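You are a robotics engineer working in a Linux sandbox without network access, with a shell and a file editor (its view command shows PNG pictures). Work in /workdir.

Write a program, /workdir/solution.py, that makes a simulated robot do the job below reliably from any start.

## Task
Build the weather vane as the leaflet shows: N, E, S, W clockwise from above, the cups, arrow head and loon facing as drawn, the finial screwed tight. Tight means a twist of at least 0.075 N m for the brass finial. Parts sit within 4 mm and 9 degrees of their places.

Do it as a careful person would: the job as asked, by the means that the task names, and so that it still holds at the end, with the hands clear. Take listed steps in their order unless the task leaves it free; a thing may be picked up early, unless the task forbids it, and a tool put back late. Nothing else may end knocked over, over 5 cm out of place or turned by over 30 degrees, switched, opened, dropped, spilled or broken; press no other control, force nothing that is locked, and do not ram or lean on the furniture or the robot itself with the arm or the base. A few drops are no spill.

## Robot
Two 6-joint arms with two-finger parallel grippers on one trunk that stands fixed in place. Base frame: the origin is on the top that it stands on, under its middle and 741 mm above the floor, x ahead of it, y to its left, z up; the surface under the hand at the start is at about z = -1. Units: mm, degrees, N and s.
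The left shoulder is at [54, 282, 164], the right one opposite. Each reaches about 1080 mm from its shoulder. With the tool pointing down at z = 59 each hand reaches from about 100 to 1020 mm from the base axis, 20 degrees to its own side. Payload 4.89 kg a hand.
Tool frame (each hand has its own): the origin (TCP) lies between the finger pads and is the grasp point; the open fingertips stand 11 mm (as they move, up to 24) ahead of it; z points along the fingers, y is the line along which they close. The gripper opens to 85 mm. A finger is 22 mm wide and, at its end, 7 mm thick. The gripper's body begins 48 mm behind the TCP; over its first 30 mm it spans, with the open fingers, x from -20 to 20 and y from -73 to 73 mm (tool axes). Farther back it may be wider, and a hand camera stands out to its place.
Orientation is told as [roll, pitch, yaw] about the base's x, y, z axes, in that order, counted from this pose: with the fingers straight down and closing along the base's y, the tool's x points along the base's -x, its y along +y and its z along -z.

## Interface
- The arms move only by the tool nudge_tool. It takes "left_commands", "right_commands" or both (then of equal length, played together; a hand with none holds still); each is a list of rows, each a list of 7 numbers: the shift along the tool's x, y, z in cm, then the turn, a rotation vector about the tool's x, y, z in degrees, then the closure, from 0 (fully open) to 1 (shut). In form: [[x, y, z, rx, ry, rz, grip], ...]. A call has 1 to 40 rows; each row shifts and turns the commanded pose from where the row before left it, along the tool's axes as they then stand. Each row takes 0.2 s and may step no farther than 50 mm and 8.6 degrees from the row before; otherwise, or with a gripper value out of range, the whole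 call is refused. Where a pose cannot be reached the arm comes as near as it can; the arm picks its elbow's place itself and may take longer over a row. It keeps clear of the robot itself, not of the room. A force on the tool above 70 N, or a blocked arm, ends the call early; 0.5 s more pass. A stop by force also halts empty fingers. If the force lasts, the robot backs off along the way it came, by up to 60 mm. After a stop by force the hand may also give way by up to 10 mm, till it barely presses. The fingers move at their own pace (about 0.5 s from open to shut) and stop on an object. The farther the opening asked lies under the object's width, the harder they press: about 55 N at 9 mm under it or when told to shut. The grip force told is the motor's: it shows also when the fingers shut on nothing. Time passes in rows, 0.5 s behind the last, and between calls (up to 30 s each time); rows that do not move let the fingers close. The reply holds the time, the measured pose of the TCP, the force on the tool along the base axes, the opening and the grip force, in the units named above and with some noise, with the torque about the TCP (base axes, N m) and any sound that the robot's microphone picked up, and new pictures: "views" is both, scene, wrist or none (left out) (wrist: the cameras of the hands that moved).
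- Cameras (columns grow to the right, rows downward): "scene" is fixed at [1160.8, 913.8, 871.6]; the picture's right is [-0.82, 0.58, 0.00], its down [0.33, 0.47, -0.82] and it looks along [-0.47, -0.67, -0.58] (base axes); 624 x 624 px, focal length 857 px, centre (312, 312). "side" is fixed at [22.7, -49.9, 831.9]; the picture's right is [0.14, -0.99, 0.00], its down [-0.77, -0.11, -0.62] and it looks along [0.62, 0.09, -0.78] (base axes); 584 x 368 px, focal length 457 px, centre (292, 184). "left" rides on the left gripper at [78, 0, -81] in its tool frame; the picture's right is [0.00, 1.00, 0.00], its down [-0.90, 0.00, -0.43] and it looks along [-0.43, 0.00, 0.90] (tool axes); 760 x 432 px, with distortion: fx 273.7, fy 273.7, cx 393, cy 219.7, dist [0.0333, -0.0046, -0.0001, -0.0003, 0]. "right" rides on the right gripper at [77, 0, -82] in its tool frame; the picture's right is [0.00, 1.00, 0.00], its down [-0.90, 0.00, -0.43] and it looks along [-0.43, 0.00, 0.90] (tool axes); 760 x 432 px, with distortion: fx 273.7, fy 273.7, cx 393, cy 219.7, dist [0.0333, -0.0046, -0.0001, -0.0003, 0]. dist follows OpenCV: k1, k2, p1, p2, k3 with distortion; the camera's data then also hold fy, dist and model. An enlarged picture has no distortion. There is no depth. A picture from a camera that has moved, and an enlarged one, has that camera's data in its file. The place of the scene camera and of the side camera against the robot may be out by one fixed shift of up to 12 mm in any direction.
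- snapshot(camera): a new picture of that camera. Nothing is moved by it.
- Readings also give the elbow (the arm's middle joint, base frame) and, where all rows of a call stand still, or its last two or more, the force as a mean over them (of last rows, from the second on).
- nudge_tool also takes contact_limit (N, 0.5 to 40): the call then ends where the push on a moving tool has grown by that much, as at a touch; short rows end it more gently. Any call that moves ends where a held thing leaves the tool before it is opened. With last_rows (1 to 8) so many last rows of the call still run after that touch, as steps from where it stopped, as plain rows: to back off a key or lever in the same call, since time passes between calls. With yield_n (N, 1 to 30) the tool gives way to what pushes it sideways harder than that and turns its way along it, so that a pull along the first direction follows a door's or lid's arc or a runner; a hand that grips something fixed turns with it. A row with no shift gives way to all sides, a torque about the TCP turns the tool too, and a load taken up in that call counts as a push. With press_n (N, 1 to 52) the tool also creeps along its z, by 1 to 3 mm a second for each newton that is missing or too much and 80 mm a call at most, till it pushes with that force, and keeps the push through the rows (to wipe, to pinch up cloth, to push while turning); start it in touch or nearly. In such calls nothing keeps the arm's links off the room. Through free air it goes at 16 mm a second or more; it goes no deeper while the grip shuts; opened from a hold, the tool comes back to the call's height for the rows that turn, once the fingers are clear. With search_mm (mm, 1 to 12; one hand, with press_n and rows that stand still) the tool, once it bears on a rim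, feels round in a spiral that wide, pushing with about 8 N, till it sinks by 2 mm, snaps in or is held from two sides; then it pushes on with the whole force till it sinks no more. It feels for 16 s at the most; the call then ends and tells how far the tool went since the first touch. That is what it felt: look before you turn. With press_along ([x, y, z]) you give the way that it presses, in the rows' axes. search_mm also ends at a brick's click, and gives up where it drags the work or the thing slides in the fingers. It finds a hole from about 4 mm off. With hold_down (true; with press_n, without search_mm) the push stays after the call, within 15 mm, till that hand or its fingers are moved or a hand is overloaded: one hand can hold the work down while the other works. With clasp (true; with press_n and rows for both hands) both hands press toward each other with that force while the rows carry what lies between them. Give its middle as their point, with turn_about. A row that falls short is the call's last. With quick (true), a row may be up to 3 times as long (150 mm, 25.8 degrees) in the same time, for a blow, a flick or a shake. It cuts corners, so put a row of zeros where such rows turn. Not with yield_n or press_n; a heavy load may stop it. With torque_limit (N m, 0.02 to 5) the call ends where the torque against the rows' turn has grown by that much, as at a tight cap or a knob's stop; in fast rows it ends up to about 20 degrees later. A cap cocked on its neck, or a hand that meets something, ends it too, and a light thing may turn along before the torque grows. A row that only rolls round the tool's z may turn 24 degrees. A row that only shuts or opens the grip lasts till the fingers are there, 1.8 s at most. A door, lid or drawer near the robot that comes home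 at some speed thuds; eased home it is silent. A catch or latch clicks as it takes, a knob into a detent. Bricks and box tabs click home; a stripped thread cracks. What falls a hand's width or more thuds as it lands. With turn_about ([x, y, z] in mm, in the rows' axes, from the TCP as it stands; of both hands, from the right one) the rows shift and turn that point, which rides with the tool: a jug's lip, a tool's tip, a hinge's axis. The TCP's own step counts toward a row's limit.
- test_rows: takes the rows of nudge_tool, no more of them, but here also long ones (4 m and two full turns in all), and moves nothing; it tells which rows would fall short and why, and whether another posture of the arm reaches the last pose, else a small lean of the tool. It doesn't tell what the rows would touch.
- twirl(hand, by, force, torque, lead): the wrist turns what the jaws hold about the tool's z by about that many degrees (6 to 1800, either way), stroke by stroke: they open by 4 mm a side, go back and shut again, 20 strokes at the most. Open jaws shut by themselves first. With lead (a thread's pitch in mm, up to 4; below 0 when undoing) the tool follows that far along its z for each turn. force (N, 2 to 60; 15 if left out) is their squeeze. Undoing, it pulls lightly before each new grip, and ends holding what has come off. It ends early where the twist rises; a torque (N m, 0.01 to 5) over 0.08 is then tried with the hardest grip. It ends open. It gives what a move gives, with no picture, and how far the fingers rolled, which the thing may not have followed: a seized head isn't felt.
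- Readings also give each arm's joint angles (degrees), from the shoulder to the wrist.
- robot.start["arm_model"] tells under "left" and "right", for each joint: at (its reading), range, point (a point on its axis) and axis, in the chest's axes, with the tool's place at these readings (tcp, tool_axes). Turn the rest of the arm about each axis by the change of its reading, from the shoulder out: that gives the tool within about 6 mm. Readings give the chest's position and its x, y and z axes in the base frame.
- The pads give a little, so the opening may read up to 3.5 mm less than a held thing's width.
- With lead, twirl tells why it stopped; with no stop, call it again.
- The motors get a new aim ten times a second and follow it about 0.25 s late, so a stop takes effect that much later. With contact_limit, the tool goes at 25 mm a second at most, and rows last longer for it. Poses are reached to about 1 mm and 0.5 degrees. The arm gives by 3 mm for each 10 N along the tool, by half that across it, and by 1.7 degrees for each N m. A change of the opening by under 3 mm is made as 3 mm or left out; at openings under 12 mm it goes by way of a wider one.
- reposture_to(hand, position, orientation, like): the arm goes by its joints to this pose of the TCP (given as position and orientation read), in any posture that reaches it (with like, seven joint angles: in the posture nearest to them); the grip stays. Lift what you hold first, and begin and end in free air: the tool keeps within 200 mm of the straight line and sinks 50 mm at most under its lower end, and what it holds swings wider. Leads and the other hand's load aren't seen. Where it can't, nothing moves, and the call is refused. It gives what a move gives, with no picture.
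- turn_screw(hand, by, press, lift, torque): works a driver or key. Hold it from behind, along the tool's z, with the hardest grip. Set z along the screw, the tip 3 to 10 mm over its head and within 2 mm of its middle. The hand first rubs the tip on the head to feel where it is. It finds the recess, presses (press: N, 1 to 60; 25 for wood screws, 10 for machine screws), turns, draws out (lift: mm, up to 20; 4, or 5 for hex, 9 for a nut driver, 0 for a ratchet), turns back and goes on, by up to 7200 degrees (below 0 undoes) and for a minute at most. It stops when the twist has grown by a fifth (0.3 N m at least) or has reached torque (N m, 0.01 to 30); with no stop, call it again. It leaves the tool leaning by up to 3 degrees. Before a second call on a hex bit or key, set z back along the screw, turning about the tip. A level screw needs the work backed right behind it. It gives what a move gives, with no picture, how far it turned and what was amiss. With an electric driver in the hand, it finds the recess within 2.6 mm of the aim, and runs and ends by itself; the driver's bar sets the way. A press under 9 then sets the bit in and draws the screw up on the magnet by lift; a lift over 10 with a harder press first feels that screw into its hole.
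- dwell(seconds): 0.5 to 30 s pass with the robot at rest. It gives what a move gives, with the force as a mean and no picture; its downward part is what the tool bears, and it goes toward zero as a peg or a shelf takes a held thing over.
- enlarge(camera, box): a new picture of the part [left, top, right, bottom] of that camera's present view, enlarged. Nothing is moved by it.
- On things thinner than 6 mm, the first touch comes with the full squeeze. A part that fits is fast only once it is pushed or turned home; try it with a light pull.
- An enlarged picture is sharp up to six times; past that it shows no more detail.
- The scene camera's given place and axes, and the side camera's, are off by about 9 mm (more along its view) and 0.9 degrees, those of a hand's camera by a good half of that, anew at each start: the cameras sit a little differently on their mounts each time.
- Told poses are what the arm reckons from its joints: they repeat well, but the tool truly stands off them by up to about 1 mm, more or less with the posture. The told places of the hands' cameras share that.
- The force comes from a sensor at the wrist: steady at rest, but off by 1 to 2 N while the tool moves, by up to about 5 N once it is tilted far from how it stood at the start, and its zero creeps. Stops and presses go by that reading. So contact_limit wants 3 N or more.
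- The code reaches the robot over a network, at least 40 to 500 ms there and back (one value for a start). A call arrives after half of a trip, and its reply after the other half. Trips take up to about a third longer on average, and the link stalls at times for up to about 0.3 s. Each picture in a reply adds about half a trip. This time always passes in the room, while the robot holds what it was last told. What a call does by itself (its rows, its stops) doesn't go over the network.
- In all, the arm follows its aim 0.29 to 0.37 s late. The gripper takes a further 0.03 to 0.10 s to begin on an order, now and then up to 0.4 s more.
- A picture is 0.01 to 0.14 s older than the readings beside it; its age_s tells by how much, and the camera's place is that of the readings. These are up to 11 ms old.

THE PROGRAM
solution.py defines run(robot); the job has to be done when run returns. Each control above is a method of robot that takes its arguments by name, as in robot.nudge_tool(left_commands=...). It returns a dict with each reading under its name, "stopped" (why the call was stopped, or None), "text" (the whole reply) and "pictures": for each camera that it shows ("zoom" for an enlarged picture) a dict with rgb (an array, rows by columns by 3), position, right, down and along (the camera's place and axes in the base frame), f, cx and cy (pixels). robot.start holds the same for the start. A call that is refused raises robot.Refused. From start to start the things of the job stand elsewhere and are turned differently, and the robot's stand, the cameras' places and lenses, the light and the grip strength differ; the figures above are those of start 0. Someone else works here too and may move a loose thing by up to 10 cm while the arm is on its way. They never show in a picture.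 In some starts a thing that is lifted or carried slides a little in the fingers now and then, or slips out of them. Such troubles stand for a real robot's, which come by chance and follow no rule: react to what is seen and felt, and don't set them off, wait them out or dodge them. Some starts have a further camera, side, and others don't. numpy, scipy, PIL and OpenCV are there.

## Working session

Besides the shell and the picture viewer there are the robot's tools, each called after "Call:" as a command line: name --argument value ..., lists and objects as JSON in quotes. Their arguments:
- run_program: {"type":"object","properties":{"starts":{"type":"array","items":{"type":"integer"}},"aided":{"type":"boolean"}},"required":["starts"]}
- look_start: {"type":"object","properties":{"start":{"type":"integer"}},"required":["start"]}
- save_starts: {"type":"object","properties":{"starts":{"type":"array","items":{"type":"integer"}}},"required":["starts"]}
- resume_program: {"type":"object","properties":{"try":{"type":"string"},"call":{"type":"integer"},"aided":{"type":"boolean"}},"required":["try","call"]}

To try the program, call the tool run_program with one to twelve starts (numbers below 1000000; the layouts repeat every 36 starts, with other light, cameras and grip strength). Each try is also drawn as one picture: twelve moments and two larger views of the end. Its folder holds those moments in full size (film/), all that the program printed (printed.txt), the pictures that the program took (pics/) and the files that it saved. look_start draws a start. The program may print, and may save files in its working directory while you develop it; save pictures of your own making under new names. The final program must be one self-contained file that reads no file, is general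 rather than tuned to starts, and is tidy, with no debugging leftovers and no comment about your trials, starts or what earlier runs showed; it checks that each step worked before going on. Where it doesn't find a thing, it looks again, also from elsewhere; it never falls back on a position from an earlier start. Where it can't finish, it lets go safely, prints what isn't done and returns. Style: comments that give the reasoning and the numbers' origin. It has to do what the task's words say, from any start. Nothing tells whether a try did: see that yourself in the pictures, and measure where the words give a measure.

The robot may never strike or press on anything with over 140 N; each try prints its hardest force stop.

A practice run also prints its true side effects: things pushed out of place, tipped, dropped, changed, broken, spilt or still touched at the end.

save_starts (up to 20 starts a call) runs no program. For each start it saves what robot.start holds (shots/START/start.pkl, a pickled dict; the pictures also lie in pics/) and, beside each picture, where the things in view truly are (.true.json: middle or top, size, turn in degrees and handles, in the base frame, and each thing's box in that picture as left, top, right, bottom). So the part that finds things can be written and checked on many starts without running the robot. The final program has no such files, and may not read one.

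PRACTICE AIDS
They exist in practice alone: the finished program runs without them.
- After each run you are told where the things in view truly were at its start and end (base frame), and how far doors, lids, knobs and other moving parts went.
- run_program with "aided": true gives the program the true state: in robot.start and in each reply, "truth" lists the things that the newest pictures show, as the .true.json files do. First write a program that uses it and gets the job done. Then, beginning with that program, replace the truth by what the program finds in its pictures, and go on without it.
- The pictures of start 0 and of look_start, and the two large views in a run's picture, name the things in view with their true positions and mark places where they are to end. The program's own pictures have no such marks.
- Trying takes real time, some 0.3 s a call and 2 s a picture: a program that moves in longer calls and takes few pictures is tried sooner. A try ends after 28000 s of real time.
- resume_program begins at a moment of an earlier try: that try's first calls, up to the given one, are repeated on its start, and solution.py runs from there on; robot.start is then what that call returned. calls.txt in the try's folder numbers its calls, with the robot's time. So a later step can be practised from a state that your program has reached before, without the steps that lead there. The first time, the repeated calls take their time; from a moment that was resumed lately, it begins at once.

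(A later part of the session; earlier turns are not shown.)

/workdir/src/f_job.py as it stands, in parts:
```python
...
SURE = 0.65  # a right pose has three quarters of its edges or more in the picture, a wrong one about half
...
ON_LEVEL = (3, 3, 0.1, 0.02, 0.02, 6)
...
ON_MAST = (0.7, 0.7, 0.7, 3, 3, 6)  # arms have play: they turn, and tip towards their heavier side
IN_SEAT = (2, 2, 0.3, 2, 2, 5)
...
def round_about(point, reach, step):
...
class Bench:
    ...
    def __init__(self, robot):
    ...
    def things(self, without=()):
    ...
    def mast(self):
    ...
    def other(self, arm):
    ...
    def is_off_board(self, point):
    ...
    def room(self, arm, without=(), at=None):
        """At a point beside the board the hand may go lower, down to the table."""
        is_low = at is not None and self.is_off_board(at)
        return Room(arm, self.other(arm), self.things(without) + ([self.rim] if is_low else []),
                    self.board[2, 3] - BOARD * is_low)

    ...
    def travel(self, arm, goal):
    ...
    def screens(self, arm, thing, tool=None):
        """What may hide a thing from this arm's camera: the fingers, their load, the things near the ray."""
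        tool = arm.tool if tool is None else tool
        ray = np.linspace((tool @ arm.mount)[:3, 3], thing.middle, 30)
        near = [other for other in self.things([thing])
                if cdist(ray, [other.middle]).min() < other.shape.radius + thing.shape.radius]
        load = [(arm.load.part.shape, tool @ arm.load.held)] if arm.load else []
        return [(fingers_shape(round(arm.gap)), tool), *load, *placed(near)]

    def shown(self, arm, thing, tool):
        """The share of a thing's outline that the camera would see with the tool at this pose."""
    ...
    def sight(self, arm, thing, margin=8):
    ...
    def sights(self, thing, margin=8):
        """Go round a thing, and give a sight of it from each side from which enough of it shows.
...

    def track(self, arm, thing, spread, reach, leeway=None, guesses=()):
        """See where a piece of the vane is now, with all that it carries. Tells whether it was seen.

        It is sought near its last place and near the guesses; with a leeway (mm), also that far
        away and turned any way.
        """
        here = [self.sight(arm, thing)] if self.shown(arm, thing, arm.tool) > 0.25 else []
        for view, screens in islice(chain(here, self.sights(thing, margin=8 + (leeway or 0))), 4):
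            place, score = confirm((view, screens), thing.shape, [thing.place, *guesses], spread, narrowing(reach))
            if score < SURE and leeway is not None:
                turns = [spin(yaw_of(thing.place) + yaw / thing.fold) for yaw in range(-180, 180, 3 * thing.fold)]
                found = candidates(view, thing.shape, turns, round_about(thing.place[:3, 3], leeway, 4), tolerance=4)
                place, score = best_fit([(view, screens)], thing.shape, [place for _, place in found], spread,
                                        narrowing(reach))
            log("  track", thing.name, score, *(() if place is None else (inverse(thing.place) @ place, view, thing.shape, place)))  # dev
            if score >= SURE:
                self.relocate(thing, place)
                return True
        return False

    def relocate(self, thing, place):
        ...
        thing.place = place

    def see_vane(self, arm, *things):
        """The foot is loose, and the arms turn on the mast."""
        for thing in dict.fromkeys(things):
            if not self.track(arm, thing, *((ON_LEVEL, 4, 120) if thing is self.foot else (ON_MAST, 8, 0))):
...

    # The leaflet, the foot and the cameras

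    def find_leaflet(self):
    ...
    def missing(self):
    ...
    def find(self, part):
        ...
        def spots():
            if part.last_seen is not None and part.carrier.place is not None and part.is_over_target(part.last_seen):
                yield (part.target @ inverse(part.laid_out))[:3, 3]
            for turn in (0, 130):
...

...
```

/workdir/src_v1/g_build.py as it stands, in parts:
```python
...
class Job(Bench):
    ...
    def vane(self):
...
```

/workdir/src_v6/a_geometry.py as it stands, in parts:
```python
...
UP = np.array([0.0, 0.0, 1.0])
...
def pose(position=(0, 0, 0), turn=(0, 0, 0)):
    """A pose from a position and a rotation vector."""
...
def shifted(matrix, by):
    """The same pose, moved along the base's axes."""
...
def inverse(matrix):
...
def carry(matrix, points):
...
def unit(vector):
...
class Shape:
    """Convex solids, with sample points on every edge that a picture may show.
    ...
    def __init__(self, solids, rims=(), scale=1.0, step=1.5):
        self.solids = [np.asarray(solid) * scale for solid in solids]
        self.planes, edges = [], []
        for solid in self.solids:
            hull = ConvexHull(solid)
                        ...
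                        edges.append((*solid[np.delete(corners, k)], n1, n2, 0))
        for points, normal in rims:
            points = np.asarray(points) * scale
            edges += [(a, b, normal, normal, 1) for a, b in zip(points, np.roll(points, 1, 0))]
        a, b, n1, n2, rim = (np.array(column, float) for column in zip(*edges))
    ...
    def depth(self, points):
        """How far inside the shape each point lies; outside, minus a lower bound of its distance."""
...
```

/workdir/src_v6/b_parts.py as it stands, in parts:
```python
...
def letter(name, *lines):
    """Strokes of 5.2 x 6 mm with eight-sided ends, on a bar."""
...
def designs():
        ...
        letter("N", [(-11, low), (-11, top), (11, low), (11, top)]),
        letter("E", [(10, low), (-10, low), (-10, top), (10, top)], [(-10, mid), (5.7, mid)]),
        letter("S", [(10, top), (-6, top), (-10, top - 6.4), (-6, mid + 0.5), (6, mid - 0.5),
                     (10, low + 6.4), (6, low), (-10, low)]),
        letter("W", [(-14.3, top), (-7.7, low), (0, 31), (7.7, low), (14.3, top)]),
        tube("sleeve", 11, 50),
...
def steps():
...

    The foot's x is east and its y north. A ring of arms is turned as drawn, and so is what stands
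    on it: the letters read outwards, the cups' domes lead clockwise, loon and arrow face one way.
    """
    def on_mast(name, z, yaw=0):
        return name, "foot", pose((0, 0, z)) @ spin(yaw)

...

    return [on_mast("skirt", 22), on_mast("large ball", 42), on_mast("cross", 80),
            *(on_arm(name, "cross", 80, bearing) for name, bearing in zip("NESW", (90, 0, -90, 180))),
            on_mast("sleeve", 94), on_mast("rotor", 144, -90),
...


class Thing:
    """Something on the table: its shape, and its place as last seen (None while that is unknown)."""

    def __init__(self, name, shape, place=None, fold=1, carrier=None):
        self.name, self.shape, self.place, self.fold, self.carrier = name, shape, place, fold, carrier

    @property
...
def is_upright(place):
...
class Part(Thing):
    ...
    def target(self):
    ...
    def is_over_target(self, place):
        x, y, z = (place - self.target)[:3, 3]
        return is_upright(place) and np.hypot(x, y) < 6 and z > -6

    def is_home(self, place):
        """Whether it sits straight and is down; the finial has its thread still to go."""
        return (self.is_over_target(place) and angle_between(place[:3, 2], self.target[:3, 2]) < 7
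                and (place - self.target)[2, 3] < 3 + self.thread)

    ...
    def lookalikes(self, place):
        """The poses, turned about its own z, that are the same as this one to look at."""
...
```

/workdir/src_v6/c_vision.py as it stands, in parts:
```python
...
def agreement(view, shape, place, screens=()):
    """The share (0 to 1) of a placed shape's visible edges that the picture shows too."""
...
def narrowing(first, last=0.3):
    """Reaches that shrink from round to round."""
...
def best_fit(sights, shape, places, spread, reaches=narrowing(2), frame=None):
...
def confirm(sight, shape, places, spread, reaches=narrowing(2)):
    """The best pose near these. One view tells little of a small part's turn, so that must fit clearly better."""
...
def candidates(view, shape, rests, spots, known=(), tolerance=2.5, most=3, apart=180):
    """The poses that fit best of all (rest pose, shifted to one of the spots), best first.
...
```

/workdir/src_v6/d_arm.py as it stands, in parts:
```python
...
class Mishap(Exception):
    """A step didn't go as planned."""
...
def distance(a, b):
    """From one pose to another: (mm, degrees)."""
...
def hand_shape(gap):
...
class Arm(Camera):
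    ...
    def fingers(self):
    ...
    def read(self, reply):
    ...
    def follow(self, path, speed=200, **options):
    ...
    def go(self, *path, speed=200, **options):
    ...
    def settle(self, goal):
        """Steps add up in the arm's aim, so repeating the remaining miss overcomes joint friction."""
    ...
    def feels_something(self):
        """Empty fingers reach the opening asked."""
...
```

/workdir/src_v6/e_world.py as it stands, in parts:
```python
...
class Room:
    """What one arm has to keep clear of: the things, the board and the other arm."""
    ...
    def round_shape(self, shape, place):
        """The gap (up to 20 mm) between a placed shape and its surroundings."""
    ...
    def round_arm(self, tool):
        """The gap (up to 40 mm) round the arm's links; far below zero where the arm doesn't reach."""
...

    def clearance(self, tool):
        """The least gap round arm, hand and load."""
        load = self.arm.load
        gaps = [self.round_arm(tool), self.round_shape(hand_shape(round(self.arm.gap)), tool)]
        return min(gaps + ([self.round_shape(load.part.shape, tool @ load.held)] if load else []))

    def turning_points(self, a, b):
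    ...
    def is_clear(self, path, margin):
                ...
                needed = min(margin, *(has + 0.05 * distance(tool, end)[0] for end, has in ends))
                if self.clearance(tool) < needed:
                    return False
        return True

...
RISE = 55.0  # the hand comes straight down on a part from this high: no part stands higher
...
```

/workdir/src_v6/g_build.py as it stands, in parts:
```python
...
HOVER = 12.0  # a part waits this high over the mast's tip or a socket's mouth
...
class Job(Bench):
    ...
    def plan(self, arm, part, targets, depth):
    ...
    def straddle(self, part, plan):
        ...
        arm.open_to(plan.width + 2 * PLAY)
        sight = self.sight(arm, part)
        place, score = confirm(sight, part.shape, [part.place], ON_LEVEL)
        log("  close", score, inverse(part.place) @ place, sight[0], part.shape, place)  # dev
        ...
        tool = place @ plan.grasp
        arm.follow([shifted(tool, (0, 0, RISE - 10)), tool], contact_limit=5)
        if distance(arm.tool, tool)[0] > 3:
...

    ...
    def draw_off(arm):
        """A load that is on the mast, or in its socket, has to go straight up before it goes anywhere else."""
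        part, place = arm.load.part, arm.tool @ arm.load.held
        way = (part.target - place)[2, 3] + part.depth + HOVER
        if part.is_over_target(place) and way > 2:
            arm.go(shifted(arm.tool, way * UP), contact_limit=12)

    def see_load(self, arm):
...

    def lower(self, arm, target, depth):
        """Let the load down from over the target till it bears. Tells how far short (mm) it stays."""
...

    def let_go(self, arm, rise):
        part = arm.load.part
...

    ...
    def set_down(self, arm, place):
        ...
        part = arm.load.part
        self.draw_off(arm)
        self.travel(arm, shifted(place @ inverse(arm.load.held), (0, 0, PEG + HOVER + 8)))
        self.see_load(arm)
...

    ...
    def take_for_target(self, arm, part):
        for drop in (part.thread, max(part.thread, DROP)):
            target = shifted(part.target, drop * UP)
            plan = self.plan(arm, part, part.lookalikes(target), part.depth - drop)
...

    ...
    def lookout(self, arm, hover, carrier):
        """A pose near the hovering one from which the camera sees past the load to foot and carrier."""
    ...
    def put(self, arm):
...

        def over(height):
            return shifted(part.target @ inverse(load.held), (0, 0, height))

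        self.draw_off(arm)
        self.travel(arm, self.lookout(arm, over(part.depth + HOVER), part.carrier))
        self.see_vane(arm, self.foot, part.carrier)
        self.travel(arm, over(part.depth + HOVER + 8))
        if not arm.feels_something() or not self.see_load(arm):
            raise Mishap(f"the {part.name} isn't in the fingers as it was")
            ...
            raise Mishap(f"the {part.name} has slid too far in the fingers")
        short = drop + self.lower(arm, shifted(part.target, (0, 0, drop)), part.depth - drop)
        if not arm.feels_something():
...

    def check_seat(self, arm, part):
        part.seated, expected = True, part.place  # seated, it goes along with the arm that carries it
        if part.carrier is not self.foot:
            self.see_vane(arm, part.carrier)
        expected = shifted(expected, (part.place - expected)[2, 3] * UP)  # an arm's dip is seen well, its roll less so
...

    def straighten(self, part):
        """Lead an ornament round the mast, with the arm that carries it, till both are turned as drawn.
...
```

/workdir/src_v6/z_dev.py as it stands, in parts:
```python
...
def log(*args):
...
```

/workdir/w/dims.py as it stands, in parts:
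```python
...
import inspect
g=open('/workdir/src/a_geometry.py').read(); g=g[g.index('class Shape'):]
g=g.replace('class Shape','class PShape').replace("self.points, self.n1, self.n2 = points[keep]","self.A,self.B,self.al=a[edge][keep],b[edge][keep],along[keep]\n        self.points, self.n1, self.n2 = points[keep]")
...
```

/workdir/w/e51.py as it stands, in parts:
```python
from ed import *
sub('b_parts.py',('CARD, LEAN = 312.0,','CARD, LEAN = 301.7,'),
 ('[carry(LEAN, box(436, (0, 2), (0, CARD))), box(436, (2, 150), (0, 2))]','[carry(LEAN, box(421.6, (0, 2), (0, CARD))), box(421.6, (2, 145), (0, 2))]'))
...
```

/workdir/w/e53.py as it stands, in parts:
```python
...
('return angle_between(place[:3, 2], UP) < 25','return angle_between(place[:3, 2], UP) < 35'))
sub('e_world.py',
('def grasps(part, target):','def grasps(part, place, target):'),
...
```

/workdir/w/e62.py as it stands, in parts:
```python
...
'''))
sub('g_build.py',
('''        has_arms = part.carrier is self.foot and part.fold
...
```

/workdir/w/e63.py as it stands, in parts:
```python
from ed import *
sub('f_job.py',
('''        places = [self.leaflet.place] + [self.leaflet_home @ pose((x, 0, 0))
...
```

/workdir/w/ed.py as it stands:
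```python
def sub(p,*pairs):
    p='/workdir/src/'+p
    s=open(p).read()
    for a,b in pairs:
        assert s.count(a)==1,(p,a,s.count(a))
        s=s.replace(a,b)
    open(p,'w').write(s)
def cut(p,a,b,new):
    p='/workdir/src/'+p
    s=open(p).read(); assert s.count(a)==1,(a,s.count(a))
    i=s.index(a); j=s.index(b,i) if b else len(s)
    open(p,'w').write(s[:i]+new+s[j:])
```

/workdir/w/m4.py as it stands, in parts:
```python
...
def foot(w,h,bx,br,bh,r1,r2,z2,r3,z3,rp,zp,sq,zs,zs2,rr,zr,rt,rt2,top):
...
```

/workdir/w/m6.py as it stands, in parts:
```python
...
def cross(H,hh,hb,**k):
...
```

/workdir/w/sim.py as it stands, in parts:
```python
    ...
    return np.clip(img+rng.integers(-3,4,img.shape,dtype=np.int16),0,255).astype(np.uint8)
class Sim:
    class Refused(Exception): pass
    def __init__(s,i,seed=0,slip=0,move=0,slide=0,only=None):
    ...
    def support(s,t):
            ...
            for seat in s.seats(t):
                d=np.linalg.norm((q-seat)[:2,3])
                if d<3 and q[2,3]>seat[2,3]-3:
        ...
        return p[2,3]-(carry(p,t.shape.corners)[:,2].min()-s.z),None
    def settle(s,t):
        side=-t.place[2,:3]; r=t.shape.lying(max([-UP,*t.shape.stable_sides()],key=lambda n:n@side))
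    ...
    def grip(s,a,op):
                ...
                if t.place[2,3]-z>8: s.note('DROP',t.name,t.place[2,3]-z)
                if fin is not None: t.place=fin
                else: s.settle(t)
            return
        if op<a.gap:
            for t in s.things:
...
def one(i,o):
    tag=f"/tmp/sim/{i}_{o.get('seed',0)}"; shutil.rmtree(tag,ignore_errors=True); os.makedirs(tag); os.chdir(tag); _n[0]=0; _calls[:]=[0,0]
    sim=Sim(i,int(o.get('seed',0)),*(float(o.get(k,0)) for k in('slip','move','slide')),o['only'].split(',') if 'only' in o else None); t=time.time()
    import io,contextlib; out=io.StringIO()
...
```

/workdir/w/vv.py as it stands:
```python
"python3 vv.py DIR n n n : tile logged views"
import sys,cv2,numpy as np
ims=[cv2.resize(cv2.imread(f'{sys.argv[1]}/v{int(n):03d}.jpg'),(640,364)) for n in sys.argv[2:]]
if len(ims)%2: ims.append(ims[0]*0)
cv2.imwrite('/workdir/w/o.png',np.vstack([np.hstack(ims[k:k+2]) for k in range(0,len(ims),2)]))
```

```bash
cd /workdir && cp -r src src_v7 && cat > w/e80.py <<'EOF'
from ed import *
sub('a_geometry.py',
('''        self.planes, edges = [], []
''','''        self.rims = [(np.asarray(points) * scale, normal) for points, normal in rims]
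        self.planes, edges = [], []
'''),
('''        for points, normal in rims:
            points = np.asarray(points) * scale
''','''        for points, normal in self.rims:
'''))
sub('b_parts.py',
('''        letter("E", [(10, low), (-10, low), (-10, top), (10, top)], [(-10, mid), (5.7, mid)]),
''',''),
('''        letter("W", ''','''        letter("E", [(10, low), (-10, low), (-10, top), (10, top)], [(-10, mid), (5.7, mid)]),
        letter("W", '''),
('''loon and arrow face one way.
''','''loon and arrow face one way.
    The four letters are one step; they go on in opposite pairs, which keeps the cross balanced.
'''),
('zip("NESW", (90, 0, -90, 180))','zip("NSEW", (90, -90, 0, 180))'),
('''    def __init__(self, name, shape, place=None, fold=1, carrier=None):
        self.name, self.shape, self.place, self.fold, self.carrier = name, shape, place, fold, carrier
''','''    def __init__(self, name, shape, place=None, fold=1, carrier=None, members=()):
        self.name, self.shape, self.place, self.fold = name, shape, place, fold
        self.carrier, self.members = carrier, members
'''),
('''        x, y, z = (place - self.target)[:3, 3]
        return is_upright(place) and np.hypot(x, y) < 6 and z > -6
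''','''        x, y, z = (inverse(self.target) @ place)[:3, 3]
        return is_upright(place) and np.hypot(x, y) < 6 and z > -6

    def was_on_vane(self):
        return self.last_seen is not None and self.carrier.place is not None and self.is_over_target(self.last_seen)
'''),
('(place - self.target)[2, 3] < 3','(inverse(self.target) @ place)[2, 3] < 3'))
sub('e_world.py',
('''    def clearance(self, tool):
        """The least gap round arm, hand and load."""
        load = self.arm.load
        gaps = [self.round_arm(tool), self.round_shape(hand_shape(round(self.arm.gap)), tool)]
        return min(gaps + ([self.round_shape(load.part.shape, tool @ load.held)] if load else []))
''','''    def clearance(self, tool, sag=0.0):
        """The least gap round arm, hand and load, also if the load sinks so far (mm) in the fingers."""
        load = self.arm.load
        return min(self.round_arm(tool), self.round_shape(hand_shape(round(self.arm.gap)), tool),
                   *(self.round_shape(load.part.shape, shifted(tool @ load.held, -mm * UP)) for mm in {0, sag} if load))
'''),
('''                if self.clearance(tool) < needed:
''','''                sag = min(margin, *(distance(tool, end)[0] / 5 for end, _ in ends))
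                if self.clearance(tool, sag) < needed:
'''))
sub('f_job.py',
('''        """At a point beside the board the hand may go lower, down to the table."""
        is_low = at is not None and self.is_off_board(at)
        return Room(arm, self.other(arm), self.things(without) + ([self.rim] if is_low else []),
''','''        """At a point beside the board the hand may go lower. A part that wasn't made out may still be on the vane."""
        is_low = at is not None and self.is_off_board(at)
        unseen = [Thing(part.name, part.shape, part.target) for part in self.missing()
                  if part.was_on_vane() and not (arm.load and arm.load.part is part)]
        return Room(arm, self.other(arm), self.things(without) + unseen + ([self.rim] if is_low else []),
'''),
('''        near = [other for other in self.things([thing])
''','''        near = [other for other in self.things([thing, *thing.members])
'''),
('''    def track(self, arm, thing, spread''','''    def glances(self, arm, thing, margin):
        """Up to four sights, the first from where the arm is."""
        here = [self.sight(arm, thing)] if self.shown(arm, thing, arm.tool) > 0.25 else []
        return islice(chain(here, self.sights(thing, margin)), 4)

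    def track(self, arm, thing, spread'''),
('''        here = [self.sight(arm, thing)] if self.shown(arm, thing, arm.tool) > 0.25 else []
        for view, screens in islice(chain(here, self.sights(thing, margin=8 + (leeway or 0))), 4):
''','''        for view, screens in self.glances(arm, thing, 8 + (leeway or 0)):
'''),
('''            if part.last_seen is not None and part.carrier.place is not None and part.is_over_target(part.last_seen):
''','''            if part.was_on_vane():
'''))
cut('f_job.py','    def see_vane(self','    # The leaflet, the foot and','''    def see_cross(self, arm, cross):
        """A letter on one side may tip it about the ball's rim, till it jams on the mast at some 15 degrees.

        One view tells little of the tilt of so flat a thing, so its letters are fitted along with it.
        """
        letters = [part for part in self.parts if part.seated and part.carrier is cross]
        solids = [carry(part.seat, solid) for part in letters for solid in part.shape.solids]
        shape, centre = Shape(cross.shape.solids + solids, cross.shape.rims), cross.target[:3, 3]
        tilts = [(tilt, 14.5 * self.scale * unit(tilt + 1e-9)) for tilt in round_about((0, 0, 0), 15, 2.5)]
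        tipped = [shifted(cross.target, -centre) @ pose(rim, np.cross(UP, tilt)) @ pose(-rim)
                  for tilt, rim in tilts if np.linalg.norm(tilt) < 18]
        for view, screens in self.glances(arm, Thing("cross", shape, cross.place, members=[cross, *letters]), 15):
            found = [place for _, place in candidates(view, shape, tipped, centre[None], screens[:1], 2, 4, 4)]
            same, new = (best_fit([(view, screens)], shape, places, ON_MAST, narrowing(3))
                         for places in ([cross.place], found))
            place, score = new if new[1] > same[1] + 0.04 else same
            log("  track", "cross", score, inverse(cross.target) @ place, "same", same[1], "new", new[1], inverse(cross.target) @ new[0], view, shape, place)  # dev
            if max(score, agreement(view, cross.shape, place, screens)) >= SURE:  # a letter may have fallen off
                self.relocate(cross, place)
                return True
        return False

    def see_arms(self, arm, carrier):
        if carrier.name == "cross":
            return self.see_cross(arm, carrier)
        return carrier is self.foot or self.track(arm, carrier, ON_MAST, 8, 0)

    def see_vane(self, arm, carrier):
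        """The foot is loose, and the arms turn and tip on the mast."""
        if not self.track(arm, self.foot, ON_LEVEL, 4, 120):
            raise Mishap("the foot is not to be seen")
        if not self.see_arms(arm, carrier):
            raise Mishap(f"the {carrier.name} is not to be seen")

''')
sub('g_build.py',
('''        way = (part.target - place)[2, 3] + part.depth + HOVER
        if part.is_over_target(place) and way > 2:
            arm.go(shifted(arm.tool, way * UP), contact_limit=12)
''','''        rise = part.depth + HOVER - (inverse(part.target) @ place)[2, 3]
        if part.is_over_target(place) and rise > 2:
            arm.go(shifted(arm.tool, rise * part.target[:3, 2]), contact_limit=12)
'''),
('''            return shifted(part.target @ inverse(load.held), (0, 0, height))
''','''            return part.target @ pose(height * UP) @ inverse(load.held)
'''),
('self.see_vane(arm, self.foot, part.carrier)','self.see_vane(arm, part.carrier)'),
('self.lower(arm, shifted(part.target, (0, 0, drop)), part.depth - drop)','self.lower(arm, part.target @ pose(drop * UP), part.depth - drop, part.target[:3, 2])'),
('target = shifted(part.target, drop * UP)','target = part.target @ pose(drop * UP)'))
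cut('g_build.py','    def lower(self','    def let_go','''    def lower(self, arm, target, depth, axis=UP):
        """Let the load down along an axis through the target till it bears. Tells how far short (mm) it stays."""
        def short():
            return (arm.tool - seat)[:3, 3] @ axis

        seat = target @ inverse(arm.load.held)
        entry = shifted(seat, (depth + 4) * axis)
        arm.go(shifted(seat, (depth + HOVER) * axis), entry, speed=50)
        arm.settle(entry)
        # Slowly where it enters and where it comes to bear: a stop takes a third of a second.
        stops = [np.inf]
        for height, speed, force in ((max(depth - 6, 5), 6, 6), (5, 25, 9), (-1.5, 6, 6)):
            while short() > height + 2:
                stopped = arm.follow([shifted(arm.tool, (height - short()) * axis)], speed, contact_limit=force)
                log("  down", height, inverse(target) @ arm.tool @ arm.load.held, arm.force, arm.gap)  # dev
                if not stopped:
                    break
                # Rubbing on the mast stops it too, but not twice at the same height.
                stops.append(short())
                if stops[-1] < 2 or stops[-1] > stops[-2] - 2 or not arm.feels_something():
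                    return stops[-1]
        return short()

''')
cut('g_build.py','    def check_seat','    def straighten','''    def see_seated(self, arm, part):
        expected, has_arms = part.place, part.carrier is self.foot and part.fold
        if not self.see_arms(arm, part.carrier):
            return False
        expected = shifted(expected, (part.place - expected)[2, 3] * UP)  # an arm's dip is seen well, its roll less so
        return self.track(arm, part, *((ON_MAST, 4, 0) if has_arms else (IN_SEAT, 2, None, [expected])))

    def check_seat(self, arm, part):
        part.seated = True  # seated, it goes along with what carries it
        if not self.see_seated(arm, part):
            sought_at = part.place
            self.see_vane(arm, part.carrier)  # all of it may have been moved
            if distance(sought_at, part.place)[0] < 1.5 or not self.see_seated(arm, part):
                part.place, part.last_seen = None, part.target
        if part.place is None or not part.is_home(part.place):
            part.seated = False
            raise Mishap(f"the {part.name} isn't at its place")

''')
EOF
cd w && python3 e80.py && cd .. && python3 build.py && grep -n "see_vane" src/*.py
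```

```text
2236 lines dev
src/f_job.py:223:    def see_vane(self, arm, carrier):
src/f_job.py:459:                self.see_vane(arm, thing)
src/g_build.py:308:        self.see_vane(arm, part.carrier)
src/g_build.py:400:            self.see_vane(arm, part.carrier)  # all of it may have been moved
```

```bash
cd /workdir && cat > w/e81.py <<'EOF'
from ed import *
sub('g_build.py',
('''        part.seated = True  # seated, it goes along with what carries it
''','''        part.place = min(part.lookalikes(part.place), key=lambda place: distance(place, part.target)[1])
        part.seated = True  # seated, it goes along with what carries it
'''))
p='/workdir/w/sim.py'; s=open(p).read()
a=s.index("                d=np.linalg.norm((q-seat)[:2,3])"); 
s=s.replace("                d=np.linalg.norm((q-seat)[:2,3])","                d=np.linalg.norm((inverse(seat)@q)[:2,3])")
s=s.replace("""                if fin is not None: t.place=fin
                else: s.settle(t)
""","""                if fin is not None: t.place=fin
                else: s.settle(t)
                s.tip()
""")
s=s.replace("    def settle(s,t):","""    def tip(s):
        c=next(x for x in s.things if x.name=='cross'); lev=s.foot.place@c.part.seat
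        if not TIP[0] or distance(c.place,lev)[0]>8: return
        on=[x for x in s.things if x.name in list('NESW') and distance(x.place,c.place@x.part.seat)[0]<1]
        w=-sum((x.part.seat[:3,3]*(1,1,0) for x in on),np.zeros(3))
        if np.linalg.norm(w)<1: c.place=lev
        else:
            w=-unit(w+s.rng.normal(0,8,3)*(1,1,0)); r=14.5*s.sc*w; c.place=lev@pose(r,np.cross(UP,w*TIP[0]))@pose(-r)
        for x in on: x.place=c.place@x.part.seat
    def settle(s,t):""")
s=s.replace("class Sim:","TIP=[0]\nclass Sim:").replace("    sim=Sim(i,","    TIP[0]=float(o.get('tip',0))\n    sim=Sim(i,")
open(p,'w').write(s)
EOF
cd w && python3 e81.py && cd .. && python3 build.py && cd w && (timeout 560 python3 sim.py 2,35 from=2 to=7 tip=14 > /tmp/s1.txt 2>&1 & timeout 560 python3 sim.py 7,21 tip=9 slip=0.15 > /tmp/s2.txt 2>&1; wait; cat /tmp/s1.txt /tmp/s2.txt; grep -h "track cross" /tmp/sim/2_0/log.txt)
```

```text
2237 lines dev
== /tmp/sim/2_0 FAIL ['cross', 'S', 'E', 'W', 'sleeve'] calls 119 t 165 cpu 62
Trying again, since the S isn't in the fingers as it was.
Trying again, since the S isn't in the fingers as it was.
Trying again, since the S isn't in the fingers as it was.
Stopped the S isn't in the fingers as it was
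== /tmp/sim/35_0 FAIL ['cross', 'W', 'sleeve'] calls 165 t 222 cpu 78
Trying again, since the W isn't in the fingers as it was.
Trying again, since the W isn't in the fingers as it was.
Trying again, since the W isn't in the fingers as it was.
Stopped the W isn't in the fingers as it was
  track cross 0.90 (-0.1 -0.0 0.1 |0.1 -0.1 -0.0) #5
  track cross 0.91 (-0.1 -0.0 0.1 |-0.0 -0.0 -0.1) same 0.91 new 0.91 (-0.1 -0.0 0.1 |-0.0 -0.0 -0.1) #8
  track cross 0.90 (-0.0 0.5 3.6 |-13.9 0.5 -0.1) same 0.66 new 0.90 (-0.0 0.5 3.6 |-13.9 0.5 -0.1) #11
  track cross 0.82 (0.0 0.4 3.6 |-13.8 0.6 -0.1) same 0.82 new 0.82 (0.0 0.5 3.0 |-12.7 0.7 -0.1) #15
  track cross 0.81 (0.0 0.4 3.6 |-14.0 0.6 -0.1) same 0.81 new 0.81 (0.0 0.4 3.0 |-12.9 0.7 -0.1) #19
  track cross 0.81 (-0.0 0.4 3.6 |-14.1 -0.5 0.0) same 0.81 new 0.82 (0.0 0.5 2.8 |-11.9 -0.8 0.1) #30
  track cross 0.83 (-0.0 0.4 3.6 |-14.0 -0.5 0.1) same 0.83 new 0.82 (0.0 0.5 2.5 |-11.6 -0.8 0.1) #34
```

```bash
cd /workdir/w && sed -n '/plan S/,$p' /tmp/sim/2_0/log.txt | head -20; grep -A12 "plan W" /tmp/sim/35_0/log.txt | head -14; python3 vv.py /tmp/sim/2_0 15 16 17 20; grep -c . /tmp/sim/7_0/log.txt; grep "!!\|SIM\|==" /tmp/sim/7_0/log.txt | cut -c1-150 | head -50
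```

```text
plan S right tilts 10.00 3.93 cam 0.17 width 5.87 pinch [0.0, 0.0, 11.31]
  close 0.86 (-0.0 -0.0 0.0 |-0.0 -0.0 -0.0) #13
  shut 5.57 5.87 (0.0 -0.0 0.0 |-0.0 0.0 -0.0) [0.41, 0.08, 0.11]
  track foot 0.93 (-0.0 -0.2 0.0 |-0.0 -0.0 -0.1) #14
  track cross 0.82 (0.0 0.4 3.6 |-13.8 0.6 -0.1) same 0.82 new 0.82 (0.0 0.5 3.0 |-12.7 0.7 -0.1) #15
  held 0.45 (-0.0 -0.0 -0.1 |0.0 -0.0 0.2) 5.57 #16
  side 0.55 0.76 #17
  free 0.61 0.61 (-0.1 0.0 -0.0 |-0.1 -0.0 0.2)
  free 0.61 0.61 (-0.1 0.0 -0.0 |-0.1 -0.0 0.2)
  free 0.61 0.61 (-0.1 0.0 -0.0 |-0.1 -0.0 0.2)
!! the S isn't in the fingers as it was
== call 62 t 87.90 cpu 24.58 wall 26.51
  track foot 0.94 (0.0 0.0 0.0 |-0.0 -0.0 0.0) #18
  track cross 0.81 (0.0 0.4 3.6 |-14.0 0.6 -0.1) same 0.81 new 0.81 (0.0 0.4 3.0 |-12.9 0.7 -0.1) #19
  held 0.40 (-0.0 -0.0 -0.1 |0.0 0.0 0.2) 5.57 #20
  side 0.55 0.76 #21
  free 0.58 0.58 (-0.1 0.0 -0.0 |-0.1 0.0 0.2)
  free 0.58 0.58 (-0.1 0.1 -0.1 |-0.2 -0.2 0.2)
  free 0.58 0.58 (-0.1 0.1 -0.1 |-0.2 -0.2 0.2)
!! the S isn't in the fingers as it was
plan W right tilts 10.00 3.91 cam 0.17 width 5.56 pinch [0.0, 0.0, 11.3]
  close 0.75 (0.0 -0.0 0.0 |0.0 0.0 0.0) #27
  shut 5.26 5.56 (-0.0 -0.0 0.0 |-0.0 0.0 -0.0) [0.76, -0.11, 0.24]
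  track foot 0.95 (0.0 -0.0 0.0 |-0.0 0.0 0.0) #28
  track cross 0.84 (0.3 0.0 3.3 |0.9 14.1 0.1) same 0.84 new 0.84 (0.3 -0.0 3.7 |-0.0 14.2 -0.0) #29
  held 0.39 (0.0 0.1 -0.0 |-0.0 0.0 -0.1) 5.26 #30
  side 0.35 0.77 #31
  free 0.58 0.62 (0.2 0.2 -0.2 |0.1 0.0 -0.5)
  free 0.58 0.62 (0.2 0.2 -0.2 |0.1 0.0 -0.5)
  free 0.58 0.63 (0.2 0.2 -0.3 |0.0 0.1 -0.5)
!! the W isn't in the fingers as it was
== call 108 t 147.50 cpu 94.56 wall 102.89
  track foot 0.95 (-0.0 0.0 0.0 |-0.0 0.0 -0.0) #32
--
173
== call 107 t 152.50 cpu 83.39 wall 91.01
== call 130 t 193.50 cpu 96.38 wall 104.96
== call 152 t 229.80 cpu 106.19 wall 115.54
## SIM slip cross h 259.98 (-168.8 54.5 0.0 |0.0 0.0 46.1)
!! the right arm was stopped: the held thing left the tool
== call 162 t 243.40 cpu 109.10 wall 118.74
!! lost at (-49.2 40.9 260.0 |0.0 0.0 6.1)
== call 195 t 295.40 cpu 118.24 wall 128.81
== call 219 t 328.50 cpu 127.55 wall 138.94
## SIM slip S h 69.72 (-329.7 -82.3 12.0 |0.0 0.0 168.8)
!! the right arm was stopped: the held thing left the tool
== call 228 t 341.60 cpu 129.57 wall 141.03
!! lost at (-344.2 -76.1 69.9 |-0.2 -0.1 0.1)
== call 262 t 388.50 cpu 138.60 wall 150.18
== call 285 t 420.10 cpu 145.65 wall 157.25
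== call 308 t 449.10 cpu 152.34 wall 164.00
## SIM slip sleeve h 253.26 (-5.1 94.0 0.0 |0.0 0.0 110.6)
!! the right arm was stopped: the held thing left the tool
== call 320 t 462.40 cpu 157.26 wall 168.97
!! lost at (-21.4 -21.2 253.3 |0.0 -0.0 0.0)
!! the sleeve is no longer where it was
== call 335 t 489.00 cpu 408.99 wall 421.24
```

View /workdir/w/o.png

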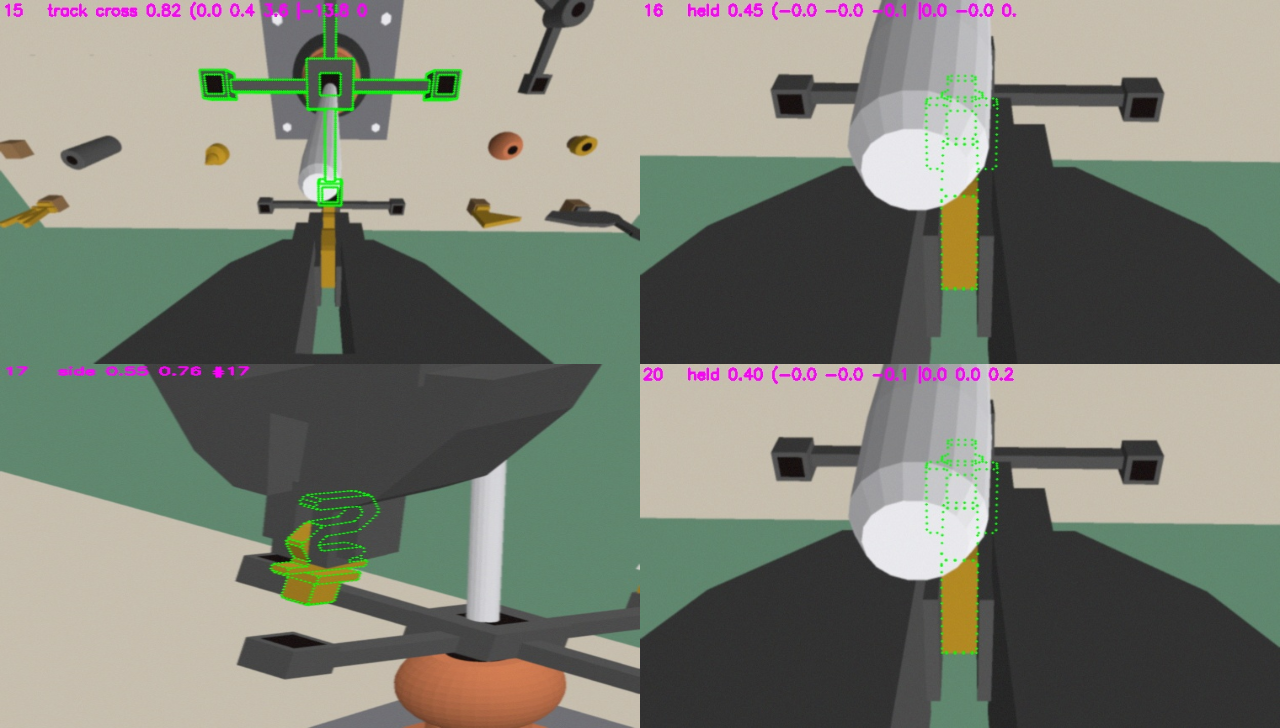

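```bash
cd /workdir && sed -n '/SIM slip sleeve/,$p' /tmp/sim/7_0/log.txt | cut -c1-170 | head -30; cat > w/e82.py <<'EOF'
from ed import *
sub('g_build.py',
('''        self.draw_off(arm)
        self.travel(arm, self.lookout(''','''        def is_behind_mast(tool):
            tool = inverse(self.foot.place) @ tool
            return self.mast.depth(np.linspace(carry(tool @ load.held, part.shape.middle),
                                               (tool @ arm.mount)[:3, 3], 40)[20:]).max() > -12

        self.draw_off(arm)
        self.travel(arm, self.lookout('''),
('''        self.travel(arm, over(part.depth + HOVER + 8))
''','''        waiting = over(part.depth + HOVER + 8)
        while is_behind_mast(waiting):
            waiting = shifted(waiting, 5 * UP)
        self.travel(arm, waiting)
'''))
EOF
cd w && python3 e82.py && cd .. && python3 build.py && cd w && (timeout 560 python3 sim.py 2,35,5,11 from=2 to=7 tip=14 > /tmp/s1.txt 2>&1 & timeout 560 python3 sim.py 7,21,24,30 from=2 to=7 tip=10 > /tmp/s2.txt 2>&1; wait; cat /tmp/s1.txt /tmp/s2.txt; grep -h "^plan [SW]" /tmp/sim/{2,35,5,11,7,21,24,30}_0/log.txt)
```

```text
## SIM slip sleeve h 253.26 (-5.1 94.0 0.0 |0.0 0.0 110.6)
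   stop: the held thing left the tool
!! the right arm was stopped: the held thing left the tool
== call 320 t 462.40 cpu 157.26 wall 168.97
!! lost at (-21.4 -21.2 253.3 |0.0 -0.0 0.0)
  seek [[-6.0, 95.0]] #69
  identify sleeve [0.95] (-5.1 94.0 0.2 |0.0 -0.0 -100.2) #70
  identify sleeve [0.95] (-5.1 94.0 0.2 |0.0 -0.0 -100.2) #71
plan sleeve right
plan sleeve right
plan sleeve right tilts 20.04 20.00 cam 0.34 width 21.18 pinch [0.0, 0.0, 17.6]
plan sleeve right tilts 20.04 20.00 cam 0.34 width 21.18 pinch [0.0, 0.0, 17.6]
  close 0.00 (0.1 -0.0 -0.0 |-0.0 -0.0 -0.0) #72
!! the sleeve is no longer where it was
== call 335 t 489.00 cpu 408.99 wall 421.24
  seek [[-8.0, 85.0]] #73
  identify sleeve [0.94] (-5.1 94.0 0.2 |0.0 -0.0 -99.6) #74
  identify sleeve [0.94] (-5.1 94.0 0.2 |0.0 -0.0 -99.6) #75
plan sleeve right
2245 lines dev
== /tmp/sim/2_0 OK calls 141 t 201 cpu 40
== /tmp/sim/35_0 OK calls 141 t 196 cpu 45
== /tmp/sim/5_0 OK calls 141 t 203 cpu 45
== /tmp/sim/11_0 OK calls 155 t 218 cpu 45
== /tmp/sim/7_0 OK calls 141 t 199 cpu 52
== /tmp/sim/21_0 OK calls 141 t 198 cpu 48
== /tmp/sim/24_0 OK calls 155 t 216 cpu 42
== /tmp/sim/30_0 OK calls 141 t 197 cpu 52
plan S right tilts 10.00 3.93 cam 0.17 width 5.87 pinch [0.0, 0.0, 11.31]
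plan W right tilts 10.00 4.44 cam 0.17 width 5.87 pinch [0.0, 0.0, 11.31]
plan S right tilts 10.00 4.13 cam 0.17 width 5.56 pinch [0.0, 0.0, 11.3]
plan W right tilts 10.00 3.91 cam 0.17 width 5.56 pinch [0.0, 0.0, 11.3]
plan S right tilts 10.00 4.41 cam 0.17 width 5.82 pinch [0.0, 0.0, 11.3]
plan W right tilts 10.00 4.06 cam 0.17 width 5.82 pinch [0.0, 0.0, 11.3]
plan S right tilts 10.00 3.98 cam 0.17 width 5.87 pinch [0.0, 0.0, 11.31]
plan W right tilts 10.00 4.52 cam 0.17 width 5.87 pinch [0.0, 0.0, 11.31]
plan S right tilts 10.00 0.60 cam 0.17 width 5.77 pinch [0.0, 0.0, 15.3]
plan W right tilts 10.00 1.66 cam 0.17 width 5.77 pinch [0.0, 0.0, 15.3]
plan S right tilts 15.00 5.11 cam 0.26 width 5.74 pinch [0.0, 0.0, 11.3]
plan W right tilts 15.00 5.08 cam 0.26 width 5.74 pinch [0.0, 0.0, 11.3]
plan S right tilts 20.00 10.16 cam 0.34 width 5.82 pinch [0.0, 0.0, 11.3]
plan W right tilts 20.00 10.18 cam 0.34 width 5.82 pinch [0.0, 0.0, 11.3]
plan S right tilts 15.00 5.10 cam 0.26 width 5.64 pinch [0.0, 0.0, 11.3]
plan W right tilts 15.00 5.21 cam 0.26 width 5.64 pinch [0.0, 0.0, 11.3]
```

```bash
cd /workdir && cat > w/e83.py <<'EOF'
from ed import *
cut('g_build.py','''        sight = self.sight(arm, part)
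''','''        arm.follow([shifted(tool, (0, 0, RISE - 10))''','''        if self.shown(arm, part, arm.tool) > 0.2:  # under the vane it may be hidden
            sight = self.sight(arm, part)
            place, score = confirm(sight, part.shape, [part.place], ON_LEVEL)
            log("  close", score, inverse(part.place) @ place, sight[0], part.shape, place)  # dev
            if score < SURE:
                part.place = None
                raise Mishap(f"the {part.name} is no longer where it was")
            part.place = place
        tool, part.last_seen = part.place @ plan.grasp, part.place
''')
EOF
cd w && python3 e83.py && cd .. && python3 build.py && sed -n '/def straddle/,/def take(/p' src/g_build.py
```

```text
2246 lines dev
    def straddle(self, part, plan):
        """Bring the open fingers down round a part, after a last look at it. Tells whether they got there."""
        arm, part.place = plan.arm, plan.pick
        if arm.gap > plan.width + 2 * PLAY:
            arm.open_to(plan.width + 2 * PLAY)
        self.travel(arm, shifted(plan.pick @ plan.grasp, (0, 0, RISE)))
        arm.open_to(plan.width + 2 * PLAY)
        if self.shown(arm, part, arm.tool) > 0.2:  # under the vane it may be hidden
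            sight = self.sight(arm, part)
            place, score = confirm(sight, part.shape, [part.place], ON_LEVEL)
            log("  close", score, inverse(part.place) @ place, sight[0], part.shape, place)  # dev
            if score < SURE:
                part.place = None
                raise Mishap(f"the {part.name} is no longer where it was")
            part.place = place
        tool, part.last_seen = part.place @ plan.grasp, part.place
        arm.follow([shifted(tool, (0, 0, RISE - 10)), tool], contact_limit=5)
        if distance(arm.tool, tool)[0] > 3:
            return False
        arm.settle(tool)
        return True

    def take(self, part, plan):
```

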